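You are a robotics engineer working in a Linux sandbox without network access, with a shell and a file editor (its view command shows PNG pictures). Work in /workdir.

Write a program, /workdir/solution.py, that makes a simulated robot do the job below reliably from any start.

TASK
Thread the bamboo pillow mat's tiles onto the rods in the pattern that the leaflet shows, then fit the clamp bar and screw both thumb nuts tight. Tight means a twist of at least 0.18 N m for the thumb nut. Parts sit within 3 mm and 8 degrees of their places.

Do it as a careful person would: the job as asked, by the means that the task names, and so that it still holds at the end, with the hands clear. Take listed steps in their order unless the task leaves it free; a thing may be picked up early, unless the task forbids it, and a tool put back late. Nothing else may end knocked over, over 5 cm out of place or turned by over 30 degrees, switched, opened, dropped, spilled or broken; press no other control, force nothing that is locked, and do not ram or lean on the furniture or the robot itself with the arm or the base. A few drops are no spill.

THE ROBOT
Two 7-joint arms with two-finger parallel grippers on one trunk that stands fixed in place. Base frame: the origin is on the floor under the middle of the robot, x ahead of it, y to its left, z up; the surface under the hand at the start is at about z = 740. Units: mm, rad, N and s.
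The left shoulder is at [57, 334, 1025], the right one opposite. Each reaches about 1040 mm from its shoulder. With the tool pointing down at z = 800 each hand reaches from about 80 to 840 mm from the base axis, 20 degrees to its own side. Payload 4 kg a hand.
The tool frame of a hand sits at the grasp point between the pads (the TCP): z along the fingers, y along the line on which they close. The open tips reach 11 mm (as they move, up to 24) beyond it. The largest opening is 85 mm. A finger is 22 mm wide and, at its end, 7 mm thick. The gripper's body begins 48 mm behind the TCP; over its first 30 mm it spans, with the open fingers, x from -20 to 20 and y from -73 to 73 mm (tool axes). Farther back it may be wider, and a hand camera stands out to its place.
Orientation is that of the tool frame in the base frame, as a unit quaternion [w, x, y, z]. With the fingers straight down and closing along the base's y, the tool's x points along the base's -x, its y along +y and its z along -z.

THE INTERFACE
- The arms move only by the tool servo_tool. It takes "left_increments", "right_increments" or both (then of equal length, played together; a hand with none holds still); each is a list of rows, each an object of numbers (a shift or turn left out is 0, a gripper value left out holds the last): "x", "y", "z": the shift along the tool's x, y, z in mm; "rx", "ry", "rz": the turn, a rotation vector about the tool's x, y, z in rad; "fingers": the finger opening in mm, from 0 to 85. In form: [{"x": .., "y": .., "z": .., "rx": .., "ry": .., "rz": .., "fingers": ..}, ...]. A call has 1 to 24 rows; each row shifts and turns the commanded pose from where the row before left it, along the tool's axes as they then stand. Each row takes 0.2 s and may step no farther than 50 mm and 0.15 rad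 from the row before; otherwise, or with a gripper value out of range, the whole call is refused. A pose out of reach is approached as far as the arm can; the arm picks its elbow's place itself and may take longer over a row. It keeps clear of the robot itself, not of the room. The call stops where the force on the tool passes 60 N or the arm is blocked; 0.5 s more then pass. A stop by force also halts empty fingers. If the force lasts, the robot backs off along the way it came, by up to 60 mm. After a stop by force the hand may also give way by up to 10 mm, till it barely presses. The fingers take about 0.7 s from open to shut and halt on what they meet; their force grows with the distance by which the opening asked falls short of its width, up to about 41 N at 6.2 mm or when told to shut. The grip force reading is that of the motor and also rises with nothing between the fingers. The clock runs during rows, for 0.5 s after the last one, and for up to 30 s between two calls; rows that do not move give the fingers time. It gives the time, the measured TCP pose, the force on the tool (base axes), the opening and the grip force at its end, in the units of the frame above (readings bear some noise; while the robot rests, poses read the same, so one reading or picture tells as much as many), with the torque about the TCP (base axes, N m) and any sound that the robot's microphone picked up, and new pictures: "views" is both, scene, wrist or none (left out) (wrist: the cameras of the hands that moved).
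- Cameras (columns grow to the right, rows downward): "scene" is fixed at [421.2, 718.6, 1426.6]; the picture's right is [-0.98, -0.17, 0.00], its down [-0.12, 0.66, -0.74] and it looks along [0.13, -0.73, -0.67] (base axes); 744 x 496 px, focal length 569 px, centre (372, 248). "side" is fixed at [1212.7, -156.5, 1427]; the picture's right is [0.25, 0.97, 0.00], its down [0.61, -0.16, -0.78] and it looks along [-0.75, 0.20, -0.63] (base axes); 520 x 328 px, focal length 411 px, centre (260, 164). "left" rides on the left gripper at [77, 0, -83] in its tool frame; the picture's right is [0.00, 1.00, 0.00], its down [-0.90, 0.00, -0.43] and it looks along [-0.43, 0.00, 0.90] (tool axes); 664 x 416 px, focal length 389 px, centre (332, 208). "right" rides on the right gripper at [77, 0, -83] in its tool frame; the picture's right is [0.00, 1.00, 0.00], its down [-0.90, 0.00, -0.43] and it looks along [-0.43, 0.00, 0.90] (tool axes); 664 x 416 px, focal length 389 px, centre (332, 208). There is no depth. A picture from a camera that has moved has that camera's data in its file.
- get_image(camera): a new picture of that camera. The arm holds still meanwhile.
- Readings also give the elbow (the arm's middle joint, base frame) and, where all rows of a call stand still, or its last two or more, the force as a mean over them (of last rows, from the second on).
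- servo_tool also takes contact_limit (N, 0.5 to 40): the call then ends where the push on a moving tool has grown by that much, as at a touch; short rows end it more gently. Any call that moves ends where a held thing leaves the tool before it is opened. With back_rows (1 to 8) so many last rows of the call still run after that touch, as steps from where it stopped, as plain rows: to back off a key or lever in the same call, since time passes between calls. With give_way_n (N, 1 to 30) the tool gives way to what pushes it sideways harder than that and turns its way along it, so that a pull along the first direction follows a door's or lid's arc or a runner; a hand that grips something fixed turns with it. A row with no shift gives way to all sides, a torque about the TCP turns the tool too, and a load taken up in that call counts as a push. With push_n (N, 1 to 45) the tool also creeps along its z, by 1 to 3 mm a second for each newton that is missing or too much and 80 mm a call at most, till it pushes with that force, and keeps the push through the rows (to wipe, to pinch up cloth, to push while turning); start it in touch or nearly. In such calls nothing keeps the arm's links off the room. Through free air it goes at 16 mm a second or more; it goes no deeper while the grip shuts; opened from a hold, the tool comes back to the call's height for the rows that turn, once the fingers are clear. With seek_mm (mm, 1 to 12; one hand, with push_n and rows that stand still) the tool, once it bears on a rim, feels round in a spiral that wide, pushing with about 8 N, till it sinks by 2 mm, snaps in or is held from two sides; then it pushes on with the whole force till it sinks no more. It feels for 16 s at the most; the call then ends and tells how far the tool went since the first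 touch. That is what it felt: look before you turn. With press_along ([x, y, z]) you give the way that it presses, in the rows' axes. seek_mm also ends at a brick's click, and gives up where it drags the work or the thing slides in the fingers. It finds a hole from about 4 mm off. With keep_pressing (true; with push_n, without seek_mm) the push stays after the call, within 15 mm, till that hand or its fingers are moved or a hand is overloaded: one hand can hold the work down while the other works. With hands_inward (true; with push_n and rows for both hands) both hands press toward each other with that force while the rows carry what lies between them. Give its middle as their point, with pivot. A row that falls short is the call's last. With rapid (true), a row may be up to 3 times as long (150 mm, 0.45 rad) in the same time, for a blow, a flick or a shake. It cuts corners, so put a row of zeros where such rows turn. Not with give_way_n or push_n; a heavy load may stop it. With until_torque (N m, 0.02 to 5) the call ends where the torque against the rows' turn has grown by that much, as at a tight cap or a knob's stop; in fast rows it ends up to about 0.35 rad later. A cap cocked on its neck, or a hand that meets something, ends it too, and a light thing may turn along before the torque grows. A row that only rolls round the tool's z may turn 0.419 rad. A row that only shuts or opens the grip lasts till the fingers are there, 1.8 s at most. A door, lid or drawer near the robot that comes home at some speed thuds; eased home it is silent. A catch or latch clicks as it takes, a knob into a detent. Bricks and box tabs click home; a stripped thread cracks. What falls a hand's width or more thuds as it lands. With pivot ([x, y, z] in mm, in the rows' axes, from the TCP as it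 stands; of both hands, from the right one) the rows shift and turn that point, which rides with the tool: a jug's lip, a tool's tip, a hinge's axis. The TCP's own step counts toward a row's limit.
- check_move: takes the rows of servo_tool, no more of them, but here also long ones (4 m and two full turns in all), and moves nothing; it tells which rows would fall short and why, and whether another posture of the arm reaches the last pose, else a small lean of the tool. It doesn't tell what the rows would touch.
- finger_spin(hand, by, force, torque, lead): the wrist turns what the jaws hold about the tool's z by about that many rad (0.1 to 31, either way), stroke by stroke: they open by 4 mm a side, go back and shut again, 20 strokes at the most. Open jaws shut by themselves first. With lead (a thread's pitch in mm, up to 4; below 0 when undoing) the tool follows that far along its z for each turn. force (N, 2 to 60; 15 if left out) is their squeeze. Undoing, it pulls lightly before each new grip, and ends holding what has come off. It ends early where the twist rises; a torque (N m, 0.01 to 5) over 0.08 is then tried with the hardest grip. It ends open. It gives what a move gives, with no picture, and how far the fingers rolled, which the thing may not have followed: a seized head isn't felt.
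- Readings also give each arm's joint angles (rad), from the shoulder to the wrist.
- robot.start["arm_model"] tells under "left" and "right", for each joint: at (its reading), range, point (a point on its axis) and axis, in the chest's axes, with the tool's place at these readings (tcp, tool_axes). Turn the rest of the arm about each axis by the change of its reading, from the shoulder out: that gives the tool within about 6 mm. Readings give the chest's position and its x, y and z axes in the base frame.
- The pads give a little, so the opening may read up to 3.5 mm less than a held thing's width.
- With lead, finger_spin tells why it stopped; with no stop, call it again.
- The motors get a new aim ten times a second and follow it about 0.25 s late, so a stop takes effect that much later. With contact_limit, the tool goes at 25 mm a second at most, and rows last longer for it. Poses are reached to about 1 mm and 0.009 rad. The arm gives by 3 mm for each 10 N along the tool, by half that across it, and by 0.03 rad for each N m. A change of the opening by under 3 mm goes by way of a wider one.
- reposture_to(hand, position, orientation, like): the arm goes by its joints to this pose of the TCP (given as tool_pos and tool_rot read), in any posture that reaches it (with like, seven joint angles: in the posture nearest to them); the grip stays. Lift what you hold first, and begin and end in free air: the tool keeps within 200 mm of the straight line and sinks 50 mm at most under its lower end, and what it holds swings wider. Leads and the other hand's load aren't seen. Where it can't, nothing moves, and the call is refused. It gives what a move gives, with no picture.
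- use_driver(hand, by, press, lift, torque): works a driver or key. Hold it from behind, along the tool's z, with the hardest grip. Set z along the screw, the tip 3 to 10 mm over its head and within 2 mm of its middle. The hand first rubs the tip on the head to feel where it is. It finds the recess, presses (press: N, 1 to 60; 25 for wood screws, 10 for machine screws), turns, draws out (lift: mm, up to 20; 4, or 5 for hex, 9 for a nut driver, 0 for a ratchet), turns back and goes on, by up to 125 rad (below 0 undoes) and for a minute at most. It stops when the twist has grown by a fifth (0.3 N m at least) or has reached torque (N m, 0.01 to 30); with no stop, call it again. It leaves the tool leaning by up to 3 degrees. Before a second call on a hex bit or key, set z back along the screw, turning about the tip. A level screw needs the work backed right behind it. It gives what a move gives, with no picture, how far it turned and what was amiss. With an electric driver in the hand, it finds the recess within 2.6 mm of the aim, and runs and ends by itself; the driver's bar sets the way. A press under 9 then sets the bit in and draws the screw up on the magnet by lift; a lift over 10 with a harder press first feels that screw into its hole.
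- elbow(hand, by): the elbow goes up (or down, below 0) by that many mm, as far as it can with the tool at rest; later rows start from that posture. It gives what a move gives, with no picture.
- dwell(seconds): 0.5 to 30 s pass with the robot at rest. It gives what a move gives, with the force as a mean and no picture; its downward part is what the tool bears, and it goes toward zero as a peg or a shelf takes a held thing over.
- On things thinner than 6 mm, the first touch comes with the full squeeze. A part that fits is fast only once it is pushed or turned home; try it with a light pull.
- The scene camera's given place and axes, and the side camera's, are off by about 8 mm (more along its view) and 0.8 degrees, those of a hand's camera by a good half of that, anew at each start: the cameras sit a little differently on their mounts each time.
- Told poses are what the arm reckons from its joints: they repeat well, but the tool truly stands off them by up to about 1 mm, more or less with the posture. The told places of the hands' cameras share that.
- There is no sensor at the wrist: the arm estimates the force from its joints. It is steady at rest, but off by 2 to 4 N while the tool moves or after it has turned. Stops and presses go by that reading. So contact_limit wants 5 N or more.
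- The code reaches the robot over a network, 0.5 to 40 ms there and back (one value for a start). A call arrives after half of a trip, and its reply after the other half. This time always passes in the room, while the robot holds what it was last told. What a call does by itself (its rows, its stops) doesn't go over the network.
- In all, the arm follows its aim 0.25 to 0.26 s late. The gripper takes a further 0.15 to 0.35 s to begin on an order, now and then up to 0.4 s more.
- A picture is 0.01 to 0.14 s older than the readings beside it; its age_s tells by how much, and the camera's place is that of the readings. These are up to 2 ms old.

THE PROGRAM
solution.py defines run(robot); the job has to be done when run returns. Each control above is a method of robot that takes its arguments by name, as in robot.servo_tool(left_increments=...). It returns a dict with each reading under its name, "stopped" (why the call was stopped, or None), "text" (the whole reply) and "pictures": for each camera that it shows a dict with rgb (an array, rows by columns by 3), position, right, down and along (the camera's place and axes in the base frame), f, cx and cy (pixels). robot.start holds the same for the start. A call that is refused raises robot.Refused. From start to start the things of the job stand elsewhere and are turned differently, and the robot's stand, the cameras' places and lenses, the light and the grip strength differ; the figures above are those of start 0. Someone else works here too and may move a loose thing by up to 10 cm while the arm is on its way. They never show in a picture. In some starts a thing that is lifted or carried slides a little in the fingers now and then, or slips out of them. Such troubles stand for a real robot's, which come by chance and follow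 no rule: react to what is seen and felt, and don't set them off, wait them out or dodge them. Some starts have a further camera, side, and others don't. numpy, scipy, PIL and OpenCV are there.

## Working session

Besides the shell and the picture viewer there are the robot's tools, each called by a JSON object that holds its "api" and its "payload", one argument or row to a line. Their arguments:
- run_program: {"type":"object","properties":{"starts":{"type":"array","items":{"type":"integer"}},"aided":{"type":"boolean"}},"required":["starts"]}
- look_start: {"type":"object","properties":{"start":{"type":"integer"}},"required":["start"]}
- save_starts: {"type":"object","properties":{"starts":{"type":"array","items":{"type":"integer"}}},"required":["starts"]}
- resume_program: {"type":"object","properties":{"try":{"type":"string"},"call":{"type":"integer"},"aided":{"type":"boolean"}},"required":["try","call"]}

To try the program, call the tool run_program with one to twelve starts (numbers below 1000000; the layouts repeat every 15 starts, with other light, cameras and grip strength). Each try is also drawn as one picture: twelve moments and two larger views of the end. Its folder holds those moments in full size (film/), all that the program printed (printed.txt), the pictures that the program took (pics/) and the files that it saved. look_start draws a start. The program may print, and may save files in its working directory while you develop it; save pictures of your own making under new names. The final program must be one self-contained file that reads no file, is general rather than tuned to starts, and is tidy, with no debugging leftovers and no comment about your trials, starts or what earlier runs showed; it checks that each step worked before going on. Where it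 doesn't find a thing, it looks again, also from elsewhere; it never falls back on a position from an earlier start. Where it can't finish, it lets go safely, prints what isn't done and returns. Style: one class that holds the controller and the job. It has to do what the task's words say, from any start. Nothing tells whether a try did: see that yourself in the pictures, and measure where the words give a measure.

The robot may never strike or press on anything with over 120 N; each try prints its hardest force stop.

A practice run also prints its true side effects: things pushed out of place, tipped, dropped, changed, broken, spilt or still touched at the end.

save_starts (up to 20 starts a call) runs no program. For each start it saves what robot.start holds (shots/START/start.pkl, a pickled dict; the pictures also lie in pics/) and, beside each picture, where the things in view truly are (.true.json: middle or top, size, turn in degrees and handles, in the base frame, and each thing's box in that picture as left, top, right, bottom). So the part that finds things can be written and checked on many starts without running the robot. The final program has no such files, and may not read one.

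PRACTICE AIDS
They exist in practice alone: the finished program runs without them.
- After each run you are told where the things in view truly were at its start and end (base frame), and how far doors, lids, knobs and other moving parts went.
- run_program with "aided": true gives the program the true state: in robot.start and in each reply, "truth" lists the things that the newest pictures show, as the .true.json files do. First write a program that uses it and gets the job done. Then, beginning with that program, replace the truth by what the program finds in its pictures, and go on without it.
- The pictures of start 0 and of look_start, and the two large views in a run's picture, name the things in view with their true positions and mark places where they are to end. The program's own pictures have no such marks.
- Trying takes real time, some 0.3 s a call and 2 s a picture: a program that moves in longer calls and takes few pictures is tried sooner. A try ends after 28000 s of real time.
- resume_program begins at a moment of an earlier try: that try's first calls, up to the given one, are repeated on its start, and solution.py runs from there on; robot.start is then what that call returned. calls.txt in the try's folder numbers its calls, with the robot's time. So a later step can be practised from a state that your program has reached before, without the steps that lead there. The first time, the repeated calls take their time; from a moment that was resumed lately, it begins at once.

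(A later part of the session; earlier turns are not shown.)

```bash
cd /workdir; ls -la . dev runs v; cat dev/p1_vision.py
```

```text
.:
total 48
drwxr-xr-x  8 agent agent 4096 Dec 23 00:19 .
drwxr-xr-x 22 root  root  4096 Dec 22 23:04 ..
drwxr-xr-x  2 agent agent 4096 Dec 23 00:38 dev
drwxr-xr-x  2 agent agent 4096 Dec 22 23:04 pics
drwxr-xr-x  6 agent agent 4096 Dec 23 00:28 runs
drwxr-xr-x 17 agent agent 4096 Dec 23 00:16 shots
-rw-r--r--  1 agent agent 4986 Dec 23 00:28 solution.py
drwxr-xr-x  3 agent agent 4096 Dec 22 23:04 start0
-rw-r--r--  1 agent agent  750 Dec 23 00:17 tools_truth.py
drwxr-xr-x  2 agent agent 4096 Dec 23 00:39 v

dev:
total 11412
drwxr-xr-x 2 agent agent     4096 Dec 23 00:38 .
drwxr-xr-x 8 agent agent     4096 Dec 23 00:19 ..
-rw-r--r-- 1 agent agent     2739 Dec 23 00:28 base.py
-rw-r--r-- 1 agent agent     1609 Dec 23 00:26 meas.py
-rw-r--r-- 1 agent agent    11992 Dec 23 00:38 p1_vision.py
-rw-r--r-- 1 agent agent     1359 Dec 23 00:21 t1.py
-rw-r--r-- 1 agent agent      886 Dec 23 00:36 t10.py
-rw-r--r-- 1 agent agent     1435 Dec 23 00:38 t11.py
-rw-r--r-- 1 agent agent      544 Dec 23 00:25 t2.py
-rw-r--r-- 1 agent agent     3108 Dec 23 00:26 t3.py
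-rw-r--r-- 1 agent agent      933 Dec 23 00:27 t4.py
-rw-r--r-- 1 agent agent     3891 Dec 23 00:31 t5.py
-rw-r--r-- 1 agent agent     2280 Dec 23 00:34 t6.py
-rw-r--r-- 1 agent agent     2804 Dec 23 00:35 t7.py
-rw-r--r-- 1 agent agent     1793 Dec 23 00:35 t8.py
-rw-r--r-- 1 agent agent     2383 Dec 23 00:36 t9.py
-rw-r--r-- 1 agent agent      324 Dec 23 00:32 x.pkl
-rw-r--r-- 1 agent agent 11607803 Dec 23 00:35 x6.pkl

runs:
total 24
drwxr-xr-x 6 agent agent 4096 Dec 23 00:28 .
drwxr-xr-x 8 agent agent 4096 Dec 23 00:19 ..
drwxr-xr-x 3 agent agent 4096 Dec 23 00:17 002_start4
drwxr-xr-x 4 agent agent 4096 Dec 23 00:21 003_start4
drwxr-xr-x 4 agent agent 4096 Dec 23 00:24 004_start4
drwxr-xr-x 4 agent agent 4096 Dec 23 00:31 005_start4

v:
total 26944
drwxr-xr-x 2 agent agent    4096 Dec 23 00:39 .
drwxr-xr-x 8 agent agent    4096 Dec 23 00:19 ..
-rw-r--r-- 1 agent agent  258475 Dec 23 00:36 a.png
-rw-r--r-- 1 agent agent 4989387 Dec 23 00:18 b.png
-rw-r--r-- 1 agent agent 5010985 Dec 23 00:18 c.png
-rw-r--r-- 1 agent agent 3085498 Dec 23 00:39 d0.png
-rw-r--r-- 1 agent agent 3292616 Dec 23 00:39 d1.png
-rw-r--r-- 1 agent agent 3279464 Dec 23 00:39 d2.png
-rw-r--r-- 1 agent agent 2482223 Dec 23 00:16 scenes0.png
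-rw-r--r-- 1 agent agent 2580090 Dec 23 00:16 scenes1.png
-rw-r--r-- 1 agent agent 2561642 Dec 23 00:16 scenes2.png
-rw-r--r-- 1 agent agent   18970 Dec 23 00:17 truth.txt
"""Builds the bamboo pillow mat: four rows of tiles, the clamp bar and two thumb nuts.

Lengths are in mm and angles in rad. The block's frame has its origin on the table under the
middle rod, with x along the rods and away from the red mark. A part's frame has its origin in
the middle of its underside, with x along its length and z along its holes.
"""
from types import SimpleNamespace as Record

import cv2
import numpy as np
from scipy.ndimage import map_coordinates
from scipy.spatial.transform import Rotation

PI = np.pi
UP = np.array([0.0, 0.0, 1.0])
TABLE = 740.0

# The leaflet's pattern: rows from the bottom up, each from the red mark on.
PATTERN = (("light", "dark", "light", "green"),
           ("green", "dark", "dark", "light"),
           ("light", "dark", "light", "green"),
           ("green", "light", "light", "dark"))

PITCH = 26.0
RODS = PITCH * np.arange(-3, 4)
ROD_TOPS = np.array([160.0, 148, 148, 148, 148, 148, 160])
ROD_RADIUS = 2.3
BASE = 16.0
BLOCK = np.array([[-110.1, -37.45, 0], [108.9, 37.45, BASE]])
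MARK = np.array([[-102.1, -33.2, BASE + 0.3], [-71.6, -16.9, BASE + 0.3]])

# Size, places of the holes, their radius, the radius of the upright corners, and colour.
PARTS = {
    "light": Record(size=(50, 13, 30), holes=(-13, 13), bore=3.0, corner=2.5, colour="yellow"),
    "dark": Record(size=(50, 13, 30), holes=(-13, 13), bore=3.0, corner=2.5, colour="brown"),
    "green": Record(size=(24, 13, 30), holes=(0,), bore=3.0, corner=2.5, colour="green"),
    "bar": Record(size=(188, 17, 12), holes=tuple(RODS), bore=3.0, corner=0.0, colour="blue"),
    "nut": Record(size=(29.5, 29.5, 10), holes=(0,), bore=2.4, corner=14.75, colour="yellow"),
}

# Hue range in degrees and least saturation, both taken against the table's colour.
COLOURS = {"green": (-145, -90, 0.16), "yellow": (-90, -49, 0.22), "brown": (-49, -14, 0.17),
           "red": (-14, 20, 0.35), "blue": (105, 170, 0.12)}

# The leaflet's board, and the plan of the block printed on it, along and up the board.
BOARD = np.array([[-211.0, 0], [211, 304]])
BOARD_LEAN = 0.506
PLAN = np.array([[-196.0, 16.9], [-10.4, 79.4]])
PLAN_MARK = (-29.6, 27.2)
PLAN_NUTS = ((-37.4, 48.1), (-169.4, 48.1))


# ---------------------------------------------------------------- geometry

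def turn(vector):
    return cv2.Rodrigues(np.array(vector, float))[0]


def turn_between(a, b):
    """The rotation vector, in the base frame, that takes orientation a to b."""
    return Rotation.from_matrix(b @ a.T).as_rotvec()


def unit(v):
    return v / np.maximum(np.linalg.norm(v, axis=-1, keepdims=True), 1e-9)


def wrap(angle, period=2 * PI):
    return (angle + period / 2) % period - period / 2


def along(yaw):
    return np.array([np.cos(yaw), np.sin(yaw), 0.0])


def placed(points, at, yaw):
    return np.asarray(points, float) @ turn(yaw * UP).T + at


def grid(low, high, step=np.inf):
    """Points that fill a box; with no step, its corners."""
    axes = [np.linspace(a, b, 1 if a == b else 2 + int((b - a) // step)) for a, b in zip(low, high)]
    return np.stack(np.meshgrid(*axes), -1).reshape(-1, len(axes))


def solid(size, step=np.inf):
    return grid((-size[0] / 2, -size[1] / 2, 0), (size[0] / 2, size[1] / 2, size[2]), step)


def outline(kind, count=24):
    """Points round a part's footprint, and the outward direction at each."""
    part = PARTS[kind]
    angles = (np.arange(count) + 0.5) * 2 * PI / count
    normals = np.c_[np.cos(angles), np.sin(angles), np.zeros(count)]
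    core = np.array([*part.size[:2], 0]) / 2 - [part.corner, part.corner, 0]
    return np.sign(normals) * core + part.corner * normals, normals


def body(kind):
    ring = outline(kind)[0]
    return np.r_[ring, ring + PARTS[kind].size[2] * UP]


def on_board(points):
    u, v = np.asarray(points, float).reshape(-1, 2).T
    return np.c_[v * np.sin(BOARD_LEAN), u, v * np.cos(BOARD_LEAN)]


# ---------------------------------------------------------------- pictures

def chroma(rgb):
    logs = np.log(cv2.GaussianBlur(rgb.astype(np.float32), (0, 0), 0.8) + 6)
    return logs[..., [0, 2]] - logs[..., 1:2]


def camera(picture, mount):
    """A picture's camera, with the shift and turn on its mount (camera axes) put right."""
    u, _, vt = np.linalg.svd(np.array([picture["right"], picture["down"], picture["along"]]))
    axes = u @ vt
    return Record(at=np.array(picture["position"]) + mount[:3] @ axes, axes=turn(mount[3:]).T @ axes,
                  f=picture["f"], centre=np.array([picture["cx"], picture["cy"]]) - 0.5)


def make_view(picture, mount, table_colour):
    view = camera(picture, mount)
    view.picture = picture
    view.rgb = picture["rgb"].astype(np.float32)
    view.shade = np.log(cv2.GaussianBlur(view.rgb.mean(2), (0, 0), 0.7) + 5)
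    view.chroma = chroma(view.rgb) - table_colour
    hue = np.degrees(np.arctan2(view.chroma[..., 1], view.chroma[..., 0]))
    view.saturation = np.linalg.norm(view.chroma, axis=2)
    view.masks = {name: (hue >= low) & (hue < high) & (view.saturation > least)
                  for name, (low, high, least) in COLOURS.items()}
    view.clear = np.ones(hue.shape, bool)
    return view


def project(view, points):
    local = (points - view.at) @ view.axes.T
    return local[..., :2] / np.maximum(local[..., 2:], 1.0) * view.f + view.centre


def at_height(view, pixels, z):
    flat = (np.asarray(pixels, float) - view.centre) / view.f
    rays = np.concatenate([flat, np.ones_like(flat[..., :1])], -1) @ view.axes
    return view.at + rays * (z - view.at[2]) / np.minimum(rays[..., 2:], -1e-3)


def pixels_per_mm(view, point):
    return view.f / max((point - view.at) @ view.axes[2], 1.0)


def sample(image, pixels):
    return map_coordinates(image, [pixels[..., 1], pixels[..., 0]], order=1, mode="nearest")


def in_sight(view, pixels, border=2):
    height, width = view.clear.shape
    u, v = np.round(pixels).astype(int).T
    inside = (u >= border) & (u < width - border) & (v >= border) & (v < height - border)
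    return inside & view.clear[v.clip(0, height - 1), u.clip(0, width - 1)]


def cover(view, points, mask, rim=4.0):
    """How a convex body's silhouette lies on a mask.

    Gives the share of it that is in sight, the share of that on the mask, and the share of a
    rim around it that is on the mask too.
    """
    hull = cv2.convexHull(project(view, points).clip(-3000, 3000).astype(np.float32))[:, 0]
    rim = int(np.clip(rim * pixels_per_mm(view, points.mean(0)), 2, 14))
    low = np.maximum(hull.min(0).astype(int) - rim - 1, 0)
    high = np.minimum(hull.max(0).astype(int) + rim + 2, mask.shape[::-1])
    if (high - low).min() < 3:
        return 0.0, 0.0, 0.0
    window = np.s_[low[1]:high[1], low[0]:high[0]]
    labels = np.zeros(mask[window].shape, np.uint8)
    polygon = np.round((hull - low) * 16).astype(np.int32)
    cv2.polylines(labels, [polygon], True, 1, 2 * rim, shift=4)
    cv2.fillConvexPoly(labels, polygon, 2, shift=4)
    labels[~view.clear[window]] = 0
    inside, around = mask[window][labels == 2], mask[window][labels == 1]
    if not len(inside) or not len(around):
        return 0.0, 0.0, 0.0
    return min(len(inside) / max(cv2.contourArea(hull), 1), 1.0), inside.mean(), around.mean()


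def likeness(view, points, mask, least_seen=0.8):
    seen, inside, around = cover(view, points, mask)
    return inside - around if seen >= least_seen else -1.0


def blobs(mask, least):
    _, _, stats, centres = cv2.connectedComponentsWithStats(mask.astype(np.uint8))
    return [(centre, stat) for centre, stat in zip(centres[1:], stats[1:]) if stat[4] >= least]


def find_holes(view):
    """Small dark spots, as the pixel of their middle and the colour around them."""
    scale = pixels_per_mm(view, at_height(view, (view.centre[0], 60), TABLE + 30))
    size = 2 * int(4.2 * scale + 1.5) + 1
    kernel = cv2.getStructuringElement(cv2.MORPH_ELLIPSE, (size, size))
    depth = cv2.morphologyEx(view.shade, cv2.MORPH_BLACKHAT, kernel)
    spots = (depth > 0.28) & (depth > 0.5 * cv2.dilate(depth, kernel))
    angles = np.linspace(0, 2 * PI, 16, endpoint=False)
    ring = 4.8 * np.c_[np.cos(angles), np.sin(angles), np.zeros(16)]
    holes = []
    for centre, (_, _, width, height, area) in blobs(spots, 4):
        at = at_height(view, centre, TABLE + 20)
        pixels = project(view, at + ring)
        expected = cv2.contourArea(pixels.astype(np.float32)) * (3 / 4.8) ** 2
        if not (0.25 < area / max(expected, 1) < 2.2 and area > 0.45 * width * height):
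            continue
        if in_sight(view, pixels, 0).all():
            u, v = np.round(pixels).astype(int).T
            shares = {name: mask[v, u].mean() for name, mask in view.masks.items()}
            holes += [(centre, name) for name, share in shares.items() if share > 0.4]
    return holes


def find_parts(view):
    """The loose parts that stand on the table with their holes up."""
    holes = find_holes(view)
    found = []
    for kind, part in PARTS.items():
        mask, shape = view.masks[part.colour], body(kind)
        top = shape[shape[:, 2] > 0] * [0.94, 0.85, 1]
        spots = [at_height(view, pixel, TABLE + part.size[2]) * [1, 1, 0] + TABLE * UP
                 for pixel, colour in holes if colour == part.colour]
        guesses = []
        if len(part.holes) == 1:
            for spot in spots:
                yaws = np.arange(0, PI, PI / 30) if kind == "green" else [0.0]
                guesses.append((spot, max(yaws, key=lambda a: likeness(view, placed(shape, spot, a), mask))))
        else:
            span = part.holes[-1] - part.holes[0]
            for i, a in enumerate(spots):
                guesses += [((a + b) / 2, np.arctan2(*(b - a)[1::-1])) for b in spots[:i]
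                            if abs(np.linalg.norm(b - a) - span) < 2 + 0.05 * span]
        for at, yaw in guesses:
            seen, inside, around = cover(view, placed(shape, at, yaw), mask)
            face = cover(view, placed(top, at, yaw), mask)[1]
            if seen < 0.75 or face < 0.6 or inside - around < (0.55 if kind == "nut" else 0.3):
                continue
            face_pixels = project(view, placed(top * [0.7, 0.7, 1], at, yaw))
            brassy = np.median(sample(view.chroma[..., 1], face_pixels)) < -0.72
            if part.colour == "yellow" and brassy != (kind == "nut"):
                continue
            found.append(Record(kind=kind, at=at, yaw=yaw, size=part.size, upright=True,
                                range=np.linalg.norm(at - view.at)))
    return found


def find_marked(view):
    """Sightings of the block and of the leaflet, which both show the red mark on blue."""
    found = []
    blue = view.masks["blue"] | view.masks["red"]
    disc = np.array([[np.cos(a), np.sin(a)] for a in np.arange(8) * PI / 4]) * 10
    shapes = {"block": (grid(*BLOCK), MARK.mean(0)),
              "leaflet": (on_board(grid(*PLAN)), on_board(PLAN_MARK)[0])}
    for pixel, stat in blobs(view.masks["red"], 40):
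        if not 200 < stat[4] / pixels_per_mm(view, at_height(view, pixel, TABLE + BASE)) ** 2 < 800:
            continue
        guesses = []
        for name, (shape, mark) in shapes.items():
            spot = at_height(view, pixel, TABLE + mark[2])
            yaws = np.arange(0, 2 * PI, PI / 24)
            for _ in range(3):
                scores = [likeness(view, placed(shape - mark, spot, a), blue, 0.45) for a in yaws]
                yaw = yaws[np.argmax(scores)]
                yaws = yaw + (yaws[1] - yaws[0]) * np.linspace(-1, 1, 9)
            at = placed(-mark, spot, yaw)
            seen = cover(view, placed(shape, at, yaw), blue)[0]
            guesses.append(Record(kind=name, at=at, yaw=yaw, score=max(scores) * seen))
        block, leaflet = guesses
        printed_nut = placed(on_board(disc + PLAN_NUTS[0]), leaflet.at, leaflet.yaw)
        found.append(leaflet if cover(view, printed_nut, view.masks["yellow"])[1] > 0.4 else block)
    return [thing for thing in found if thing.score > 0.3]
```

```bash
cd /workdir; cat dev/base.py dev/meas.py dev/t7.py dev/t11.py; cat solution.py | tail -80
```

```text
import pickle
import numpy as np
from scipy.spatial.transform import Rotation as Rot

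def quat(q):
    return Rot.from_quat([q[1], q[2], q[3], q[0]]).as_matrix()

def down(yaw, tilt=0.0):
    c, s = np.cos(yaw), np.sin(yaw)
    R = np.array([[c, s, 0], [s, -c, 0], [0, 0, -1.0]])
    return R @ Rot.from_rotvec([0, tilt, 0]).as_matrix()

class Base:
    def __init__(self, robot):
        self.r = robot
        self.s = robot.start
        self.log = []
        self.cmd = {h: self.pose(h) for h in ('left', 'right')}
    def pose(self, h):
        return np.array(self.s[h + '_tool_pos'], float), quat(self.s[h + '_tool_rot'])
    def rows(self, p0, R0, p1, R1, step=45, turn=0.14):
        rv = Rot.from_matrix(R0.T @ R1).as_rotvec()
        n = int(max(1, np.ceil(np.linalg.norm(p1 - p0) / step), np.ceil(np.linalg.norm(rv) / turn)))
        out = []
        for i in range(n):
            Ri = R0 @ Rot.from_rotvec(rv * i / n).as_matrix()
            d = Ri.T @ (p1 - p0) / n
            out.append(dict(x=d[0], y=d[1], z=d[2], rx=rv[0] / n, ry=rv[1] / n, rz=rv[2] / n))
        return [{k: float(v) for k, v in r.items()} for r in out]
    def servo(self, h, rows, **kw):
        for i in range(0, len(rows), 24):
            self.s = self.r.servo_tool(**{h + '_increments': rows[i:i + 24]}, **kw)
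            if self.s['stopped']:
                print('stopped', self.s['stopped'])
                break
        return self.s
    def show(self, h, tag=''):
        q, Q = self.pose(h); p, R = self.cmd[h]; s = self.s
        print(tag, h[0], s['t'], p.round(1), 'err', (q - p).round(1), (1000 * Rot.from_matrix(Q @ R.T).as_rotvec()).round().astype(int), 'w', s[h + '_width'], s[h + '_grip_force'], 'F', s[h + '_contact_force'], {k: v for k, v in s.items() if k not in ('t', 'text', 'pictures', 'stopped', 'truth') and not k.startswith(('left', 'right', 'chest'))} or '')
    def move(self, h, p, R, fingers=None, step=45, rest=1, quiet=False, **kw):
        p = np.array(p, float)
        rows = self.rows(*self.cmd[h], p, R, step)
        if fingers is not None:
            rows[0]['fingers'] = fingers
        self.servo(h, rows + [{}] * rest, **kw)
        self.cmd[h] = p, R
        if not quiet: self.show(h)
        if self.s['stopped']:
            self.cmd[h] = self.pose(h)
    def grip(self, h, w):
        self.servo(h, [dict(fingers=w)]); self.show(h, 'grip')
    def snap(self, h, tag='', cam=None):
        s = self.r.get_image(camera=cam or h)
        pic = s['pictures'][cam or h]
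        self.log.append(dict(tag=tag, hand=h, pic=pic, cmd=self.cmd[h], read={k: v for k, v in self.s.items() if k != 'pictures'}))
        return s
    def save(self, name='log.pkl'):
        pickle.dump(self.log, open(name, 'wb'))
import pickle,numpy as np,cv2
from scipy.spatial.transform import Rotation as Rot
from scipy.optimize import least_squares
from scipy.ndimage import map_coordinates
np.set_printoptions(suppress=True,precision=3,linewidth=150)
def cam(pic,d):
    A=np.array([pic['right'],pic['down'],pic['along']]);u,_,vt=np.linalg.svd(A);A=u@vt
    return np.array(pic['position'])+d[:3]@A, Rot.from_rotvec(d[3:6]).as_matrix().T@A
def proj(pic,d,P):
    c,A=cam(pic,d);q=(P-c)@A.T
    xy=q[...,:2]/q[...,2:]
    if len(d)>6: xy=xy*(1+d[6]+d[7]*(xy**2).sum(-1,keepdims=True))
    return xy*pic['f']+[pic['cx']-.5,pic['cy']-.5],q[...,2]
def back(pic,d,uv,z):
    c,A=cam(pic,d);r=np.append((np.array(uv)-[pic['cx']-.5,pic['cy']-.5])/pic['f'],1)@A
    return c+r*(z-c[2])/r[2]
def search(img,uv,n,reach):
    s=np.arange(-reach-1,reach+1.01,.25);t=np.array([-n[:,1],n[:,0]]).T
    pts=uv[:,None,None]+s[None,:,None,None]*n[:,None,None]+np.arange(-2,3)[None,None,:,None]*t[:,None,None]
    pr=np.stack([map_coordinates(img[...,k],[pts[...,1],pts[...,0]],order=1,mode='nearest').mean(2) for k in range(3)],-1)
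    g=np.linalg.norm(pr[:,6:]-pr[:,:-6],axis=2);s=s[3:-3]
    i=g[:,1:-1].argmax(1)+1;a=np.arange(len(uv))
    den=g[a,i-1]-2*g[a,i]+g[a,i+1]
    return s[i]+.25*np.clip(.5*(g[a,i-1]-g[a,i+1])/np.minimum(den,-1e-9),-1,1),g[a,i]
def gn(res,x,scale,n=5,step=1e-4):
    x=np.array(x,float)
    for _ in range(n):
        r=res(x);J=np.array([(res(x+step*e)-r)/step for e in np.eye(len(x))]).T
        w=1/(1+(r/scale)**2);H=J.T@(J*w[:,None])
        x=x-np.linalg.solve(H+1e-3*np.eye(len(x)),J.T@(w*r))
    return x,res(x)
from meas import *
L3=pickle.load(open('../runs/003_start4/log.pkl','rb'));L5=pickle.load(open('../runs/005_start4/log.pkl','rb'))
V=[L3[k]['pic'] for k in (0,1,2,3,4,5)]+[L5[k]['pic'] for k in (0,10,11,12,13,18,19,20)]
src=open('t3.py').read()
names=dict(x=549,y=46.5,yaw=-np.pi/2,H=16,r=1.5,pitch=26,rr=2.3,ry=0,rx=0,mx0=-102,mx1=-72,my0=-33,my1=-17,mz=.3,L0=110,L1=110,W=37.5,rb=1.5)
keys=list(names);x=np.r_[[1.7,.5,-.5,.001,0,-.004,0,0],list(names.values())]
exec(src[src.index('def segs'):src.index('x=x0.copy()')].replace('-110+r,-37.5+r,r','-g["L0"]+r,-g["W"]+r,g["rb"]').replace('110-r,37.5-r','g["L1"]-r,g["W"]-r'))
D=np.tile(x[:6],(len(V),1))
for it,reach in enumerate([6,4,3,3,2,2,2]):
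    obs=[[] for v in V]
    for vi,pic in enumerate(V):
        img=pic['rgb'].astype(float);xx=np.r_[D[vi],x[6:]]
        for si,(p,q,m,vis,k) in enumerate(lines(xx,pic)):
            if not vis or (k=='rod' and it<2):continue
            t=np.linspace(.08,.92,max(6,int(np.linalg.norm(q-p)/4)));P=p+t[:,None]*(q-p)
            uv,z=proj(pic,xx[:8],P);tg=uv[-1]-uv[0];tg/=np.linalg.norm(tg);n=np.array([-tg[1],tg[0]])
            ok=(uv[:,0]>10)&(uv[:,0]<654)&(uv[:,1]>10)&(uv[:,1]<255)&(z>20)
            if ok.sum()<2:continue
            s,g=search(img,uv[ok],np.tile(n,(ok.sum(),1)),reach);k2=g>10
            obs[vi].append((si,t[ok][k2],(uv[ok]+s[:,None]*n)[k2],n,k))
    def rv(vi,d,x):
        xx=np.r_[d,x[6:]];LL=lines(xx,V[vi])
        return np.concatenate([(proj(V[vi],xx[:8],LL[si][0]+t[:,None]*(LL[si][1]-LL[si][0]))[0]-uv)@n for si,t,uv,n,k in obs[vi]])
    free=[12,14,17,18,19,20,22,23,24,25] if it>2 else []
    for _ in range(3):
        nf=len(free);N=nf+6*len(V);H=np.eye(N)*1e-3;g=np.zeros(N);allr=[]
        for vi in range(len(V)):
            r=rv(vi,D[vi],x);J=[]
            for f in free:
                y=x.copy();y[f]+=1e-4;J.append((rv(vi,D[vi],y)-r)/1e-4)
            for e in np.eye(6):J.append((rv(vi,D[vi]+1e-5*e,x)-r)/1e-5)
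            J=np.array(J).T;w=1/(1+(r/max(.3,reach/6))**2);ix=np.r_[np.arange(nf),nf+6*vi+np.arange(6)].astype(int)
            H[np.ix_(ix,ix)]+=J.T@(J*w[:,None]);g[ix]+=J.T@(w*r);allr.append(np.median(abs(r)))
        d=np.linalg.solve(H,g);x[free]-=d[:nf];D-=d[nf:].reshape(-1,6)
print(np.round(allr,2),x[6],{k:round(float(v),2) for k,v in zip(keys,x[8:])})
print(np.c_[D[:,:3],D[:,3:]*1000].round(1))
pickle.dump((V,D,x),open('x6.pkl','wb'))

for vi in (0,1,2,3,4,5,9,12):
    r=rv(vi,D[vi],x);i=0;o=[];xx=np.r_[D[vi],x[6:]];LL=lines(xx,V[vi])
    for si,t,uv,n,k in obs[vi]:
        p,q,m=LL[si][:3];sg=np.sign((proj(V[vi],xx[:8],p+m)[0]-proj(V[vi],xx[:8],p)[0])@n)
        if len(t):o.append(f'{k[0]}{si}:{sg*np.median(r[i:i+len(t)]):.1f}/{np.median(abs(r[i:i+len(t)]-np.median(r[i:i+len(t)]))):.1f}')
        i+=len(t)
    print(vi,*o)
import pickle,sys,time
sys.path.insert(0,'..');import os;os.chdir('..')
from tools_truth import truth
exec(open('dev/p1_vision.py').read())
COL=dict(light=(255,255,0),dark=(255,0,0),green=(0,255,0),bar=(0,255,255),nut=(255,0,255))
ims=[]
for s in range(15):
    d=pickle.load(open(f'shots/{s}/start.pkl','rb'));T=truth(s)
    for h in('left','right'):
        pic=d['pictures'][h];t0=time.time()
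        v=make_view(pic,np.zeros(6),np.median(chroma(pic['rgb'])[:260].reshape(-1,2),0))
        F=find_parts(v);M=find_marked(v);t0=time.time()-t0
        im=pic['rgb'].copy()
        for f in F:
            cv2.polylines(im,[cv2.convexHull(project(v,placed(body(f.kind),f.at,f.yaw)).astype(np.int32))],True,COL[f.kind])
        for m in M:
            sh=grid(*BLOCK) if m.kind=='block' else on_board(grid(*BOARD))
            cv2.polylines(im,[cv2.convexHull(project(v,placed(sh,m.at,m.yaw)).astype(np.int32))],True,(255,255,255))
        ims.append(im)
        miss=[t['centre'][:2] for t in T if 'tile' in t['name'] and (lambda u:25<u[0]<640 and 25<u[1]<255)(project(v,np.array(t['centre']))) and not any(np.linalg.norm(f.at[:2]-t['centre'][:2])<15 for f in F)]
        print(s,h,round(t0,2),len(F),[(m.kind,m.at[:2].round().tolist(),round(np.degrees(m.yaw)),round(float(m.score),2)) for m in M],'miss',miss)
for k in range(3):
    cv2.imwrite(f'v/d{k}.png',np.vstack([np.hstack(ims[k*9+r*3:k*9+r*3+3]) for r in range(3)])[...,::-1])
    def __init__(self, robot):
        self.r = robot
        self.s = robot.start
        self.log = []
        self.cmd = {h: self.pose(h) for h in ('left', 'right')}
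    def pose(self, h):
        return np.array(self.s[h + '_tool_pos'], float), quat(self.s[h + '_tool_rot'])
    def rows(self, p0, R0, p1, R1, step=45, turn=0.14):
        rv = Rot.from_matrix(R0.T @ R1).as_rotvec()
        n = int(max(1, np.ceil(np.linalg.norm(p1 - p0) / step), np.ceil(np.linalg.norm(rv) / turn)))
        out = []
        for i in range(n):
            Ri = R0 @ Rot.from_rotvec(rv * i / n).as_matrix()
            d = Ri.T @ (p1 - p0) / n
            out.append(dict(x=d[0], y=d[1], z=d[2], rx=rv[0] / n, ry=rv[1] / n, rz=rv[2] / n))
        return [{k: float(v) for k, v in r.items()} for r in out]
    def servo(self, h, rows, **kw):
        for i in range(0, len(rows), 24):
            self.s = self.r.servo_tool(**{h + '_increments': rows[i:i + 24]}, **kw)
            if self.s['stopped']:
                print('stopped', self.s['stopped'])
                break
        return self.s
    def show(self, h, tag=''):
        q, Q = self.pose(h); p, R = self.cmd[h]; s = self.s
        print(tag, h[0], s['t'], p.round(1), 'err', (q - p).round(1), (1000 * Rot.from_matrix(Q @ R.T).as_rotvec()).round().astype(int), 'w', s[h + '_width'], s[h + '_grip_force'], 'F', s[h + '_contact_force'], {k: v for k, v in s.items() if k not in ('t', 'text', 'pictures', 'stopped', 'truth') and not k.startswith(('left', 'right', 'chest'))} or '')
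    def move(self, h, p, R, fingers=None, step=45, rest=1, quiet=False, **kw):
        p = np.array(p, float)
        rows = self.rows(*self.cmd[h], p, R, step)
        if fingers is not None:
            rows[0]['fingers'] = fingers
        self.servo(h, rows + [{}] * rest, **kw)
        self.cmd[h] = p, R
        if not quiet: self.show(h)
        if self.s['stopped']:
            self.cmd[h] = self.pose(h)
    def grip(self, h, w):
        self.servo(h, [dict(fingers=w)]); self.show(h, 'grip')
    def snap(self, h, tag='', cam=None):
        s = self.r.get_image(camera=cam or h)
        pic = s['pictures'][cam or h]
        self.log.append(dict(tag=tag, hand=h, pic=pic, cmd=self.cmd[h], read={k: v for k, v in self.s.items() if k != 'pictures'}))
        return s
    def save(self, name='log.pkl'):
        pickle.dump(self.log, open(name, 'wb'))

def run(robot):
    b = Base(robot)
    D = lambda a, t=0: down(np.radians(a), np.radians(t))
    b.move('right', [450, -400, 1050], D(180), quiet=True)
    h = 'left'
    b.move(h, [550, 60, 960], D(180), fingers=0, quiet=True)
    for i in range(10):
        b.move(h, [550 + 3 * (i % 2), 60 - 3 * i, 960], D(180), quiet=True); b.snap(h, 'noise')
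    for p, a, t in [([550, 45, 1030], 180, 0), ([520, 45, 950], 180, -15), ([600, 45, 960], 180, 15), ([550, 45, 960], 225, 0), ([550, 60, 1000], 270, 0), ([550, 60, 960], 270, 0), ([550, 0, 960], 270, 0), ([550, 110, 960], 270, 0), ([550, 45, 960], 315, 0), ([550, 45, 960], 360, 0), ([550, 45, 960], 405, 0), ([550, 45, 980], 445, 0), ([550, 45, 980], 330, 0), ([550, 45, 980], 233, 0)]:
        b.move(h, p, D(a, t), quiet=True); b.snap(h, 'cal')
        print(a, t, b.s['left_joint angles'])
    for (x, y, a), yt in [((529, 269, 233), 58), ((669, 251, 252), 110), ((472, 299, 172), -33)]:
        b.move(h, [x, y, 960], D(a), fingers=28, quiet=True)
        b.move(h, [x, y, 830], D(a), quiet=True); b.snap(h, 'hover')
        b.move(h, [x, y, 779], D(a)); b.snap(h, 'open')
        b.grip(h, 0); b.snap(h, 'shut')
        b.move(h, [x, y, 950], D(a)); b.snap(h, 'lifted')
        b.move(h, [550.2, yt + .5, 948], D(270)); b.snap(h, 'over')
        b.move(h, [550.2, yt + .5, 915], D(270), step=3, contact_limit=6); b.snap(h, 'in')
        if not b.s['stopped']:
            b.move(h, [550.2, yt + .5, 845], D(270), step=5, contact_limit=6); b.snap(h, 'low'); b.snap(h, 'low', 'scene')
            b.move(h, b.cmd[h][0] + [0, 0, 3], D(270))
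            b.grip(h, 24); b.snap(h, 'rel')
            b.move(h, [550.2, yt + .5, 960], D(270)); b.snap(h, 'up')
        else:
            b.move(h, [550.2, yt + .5, 960], D(270))
            b.move(h, [x, y, 960], D(a)); b.move(h, [x, y, 779], D(a)); b.grip(h, 28); b.move(h, [x, y, 960], D(a))
    b.move(h, [550, 200, 960], D(180), fingers=0)
    b.move(h, [550, 175, 960], D(180)); b.move(h, [550, 175, 770], D(180))
    for i in range(8):
        b.move(h, [550, 166 - 2 * i, 770], D(180), step=1, rest=2, contact_limit=20)
        if b.s['stopped']: break
    b.move(h, [550, 175, 770], D(180)); b.move(h, [550, 175, 960], D(180))
    b.save()
```

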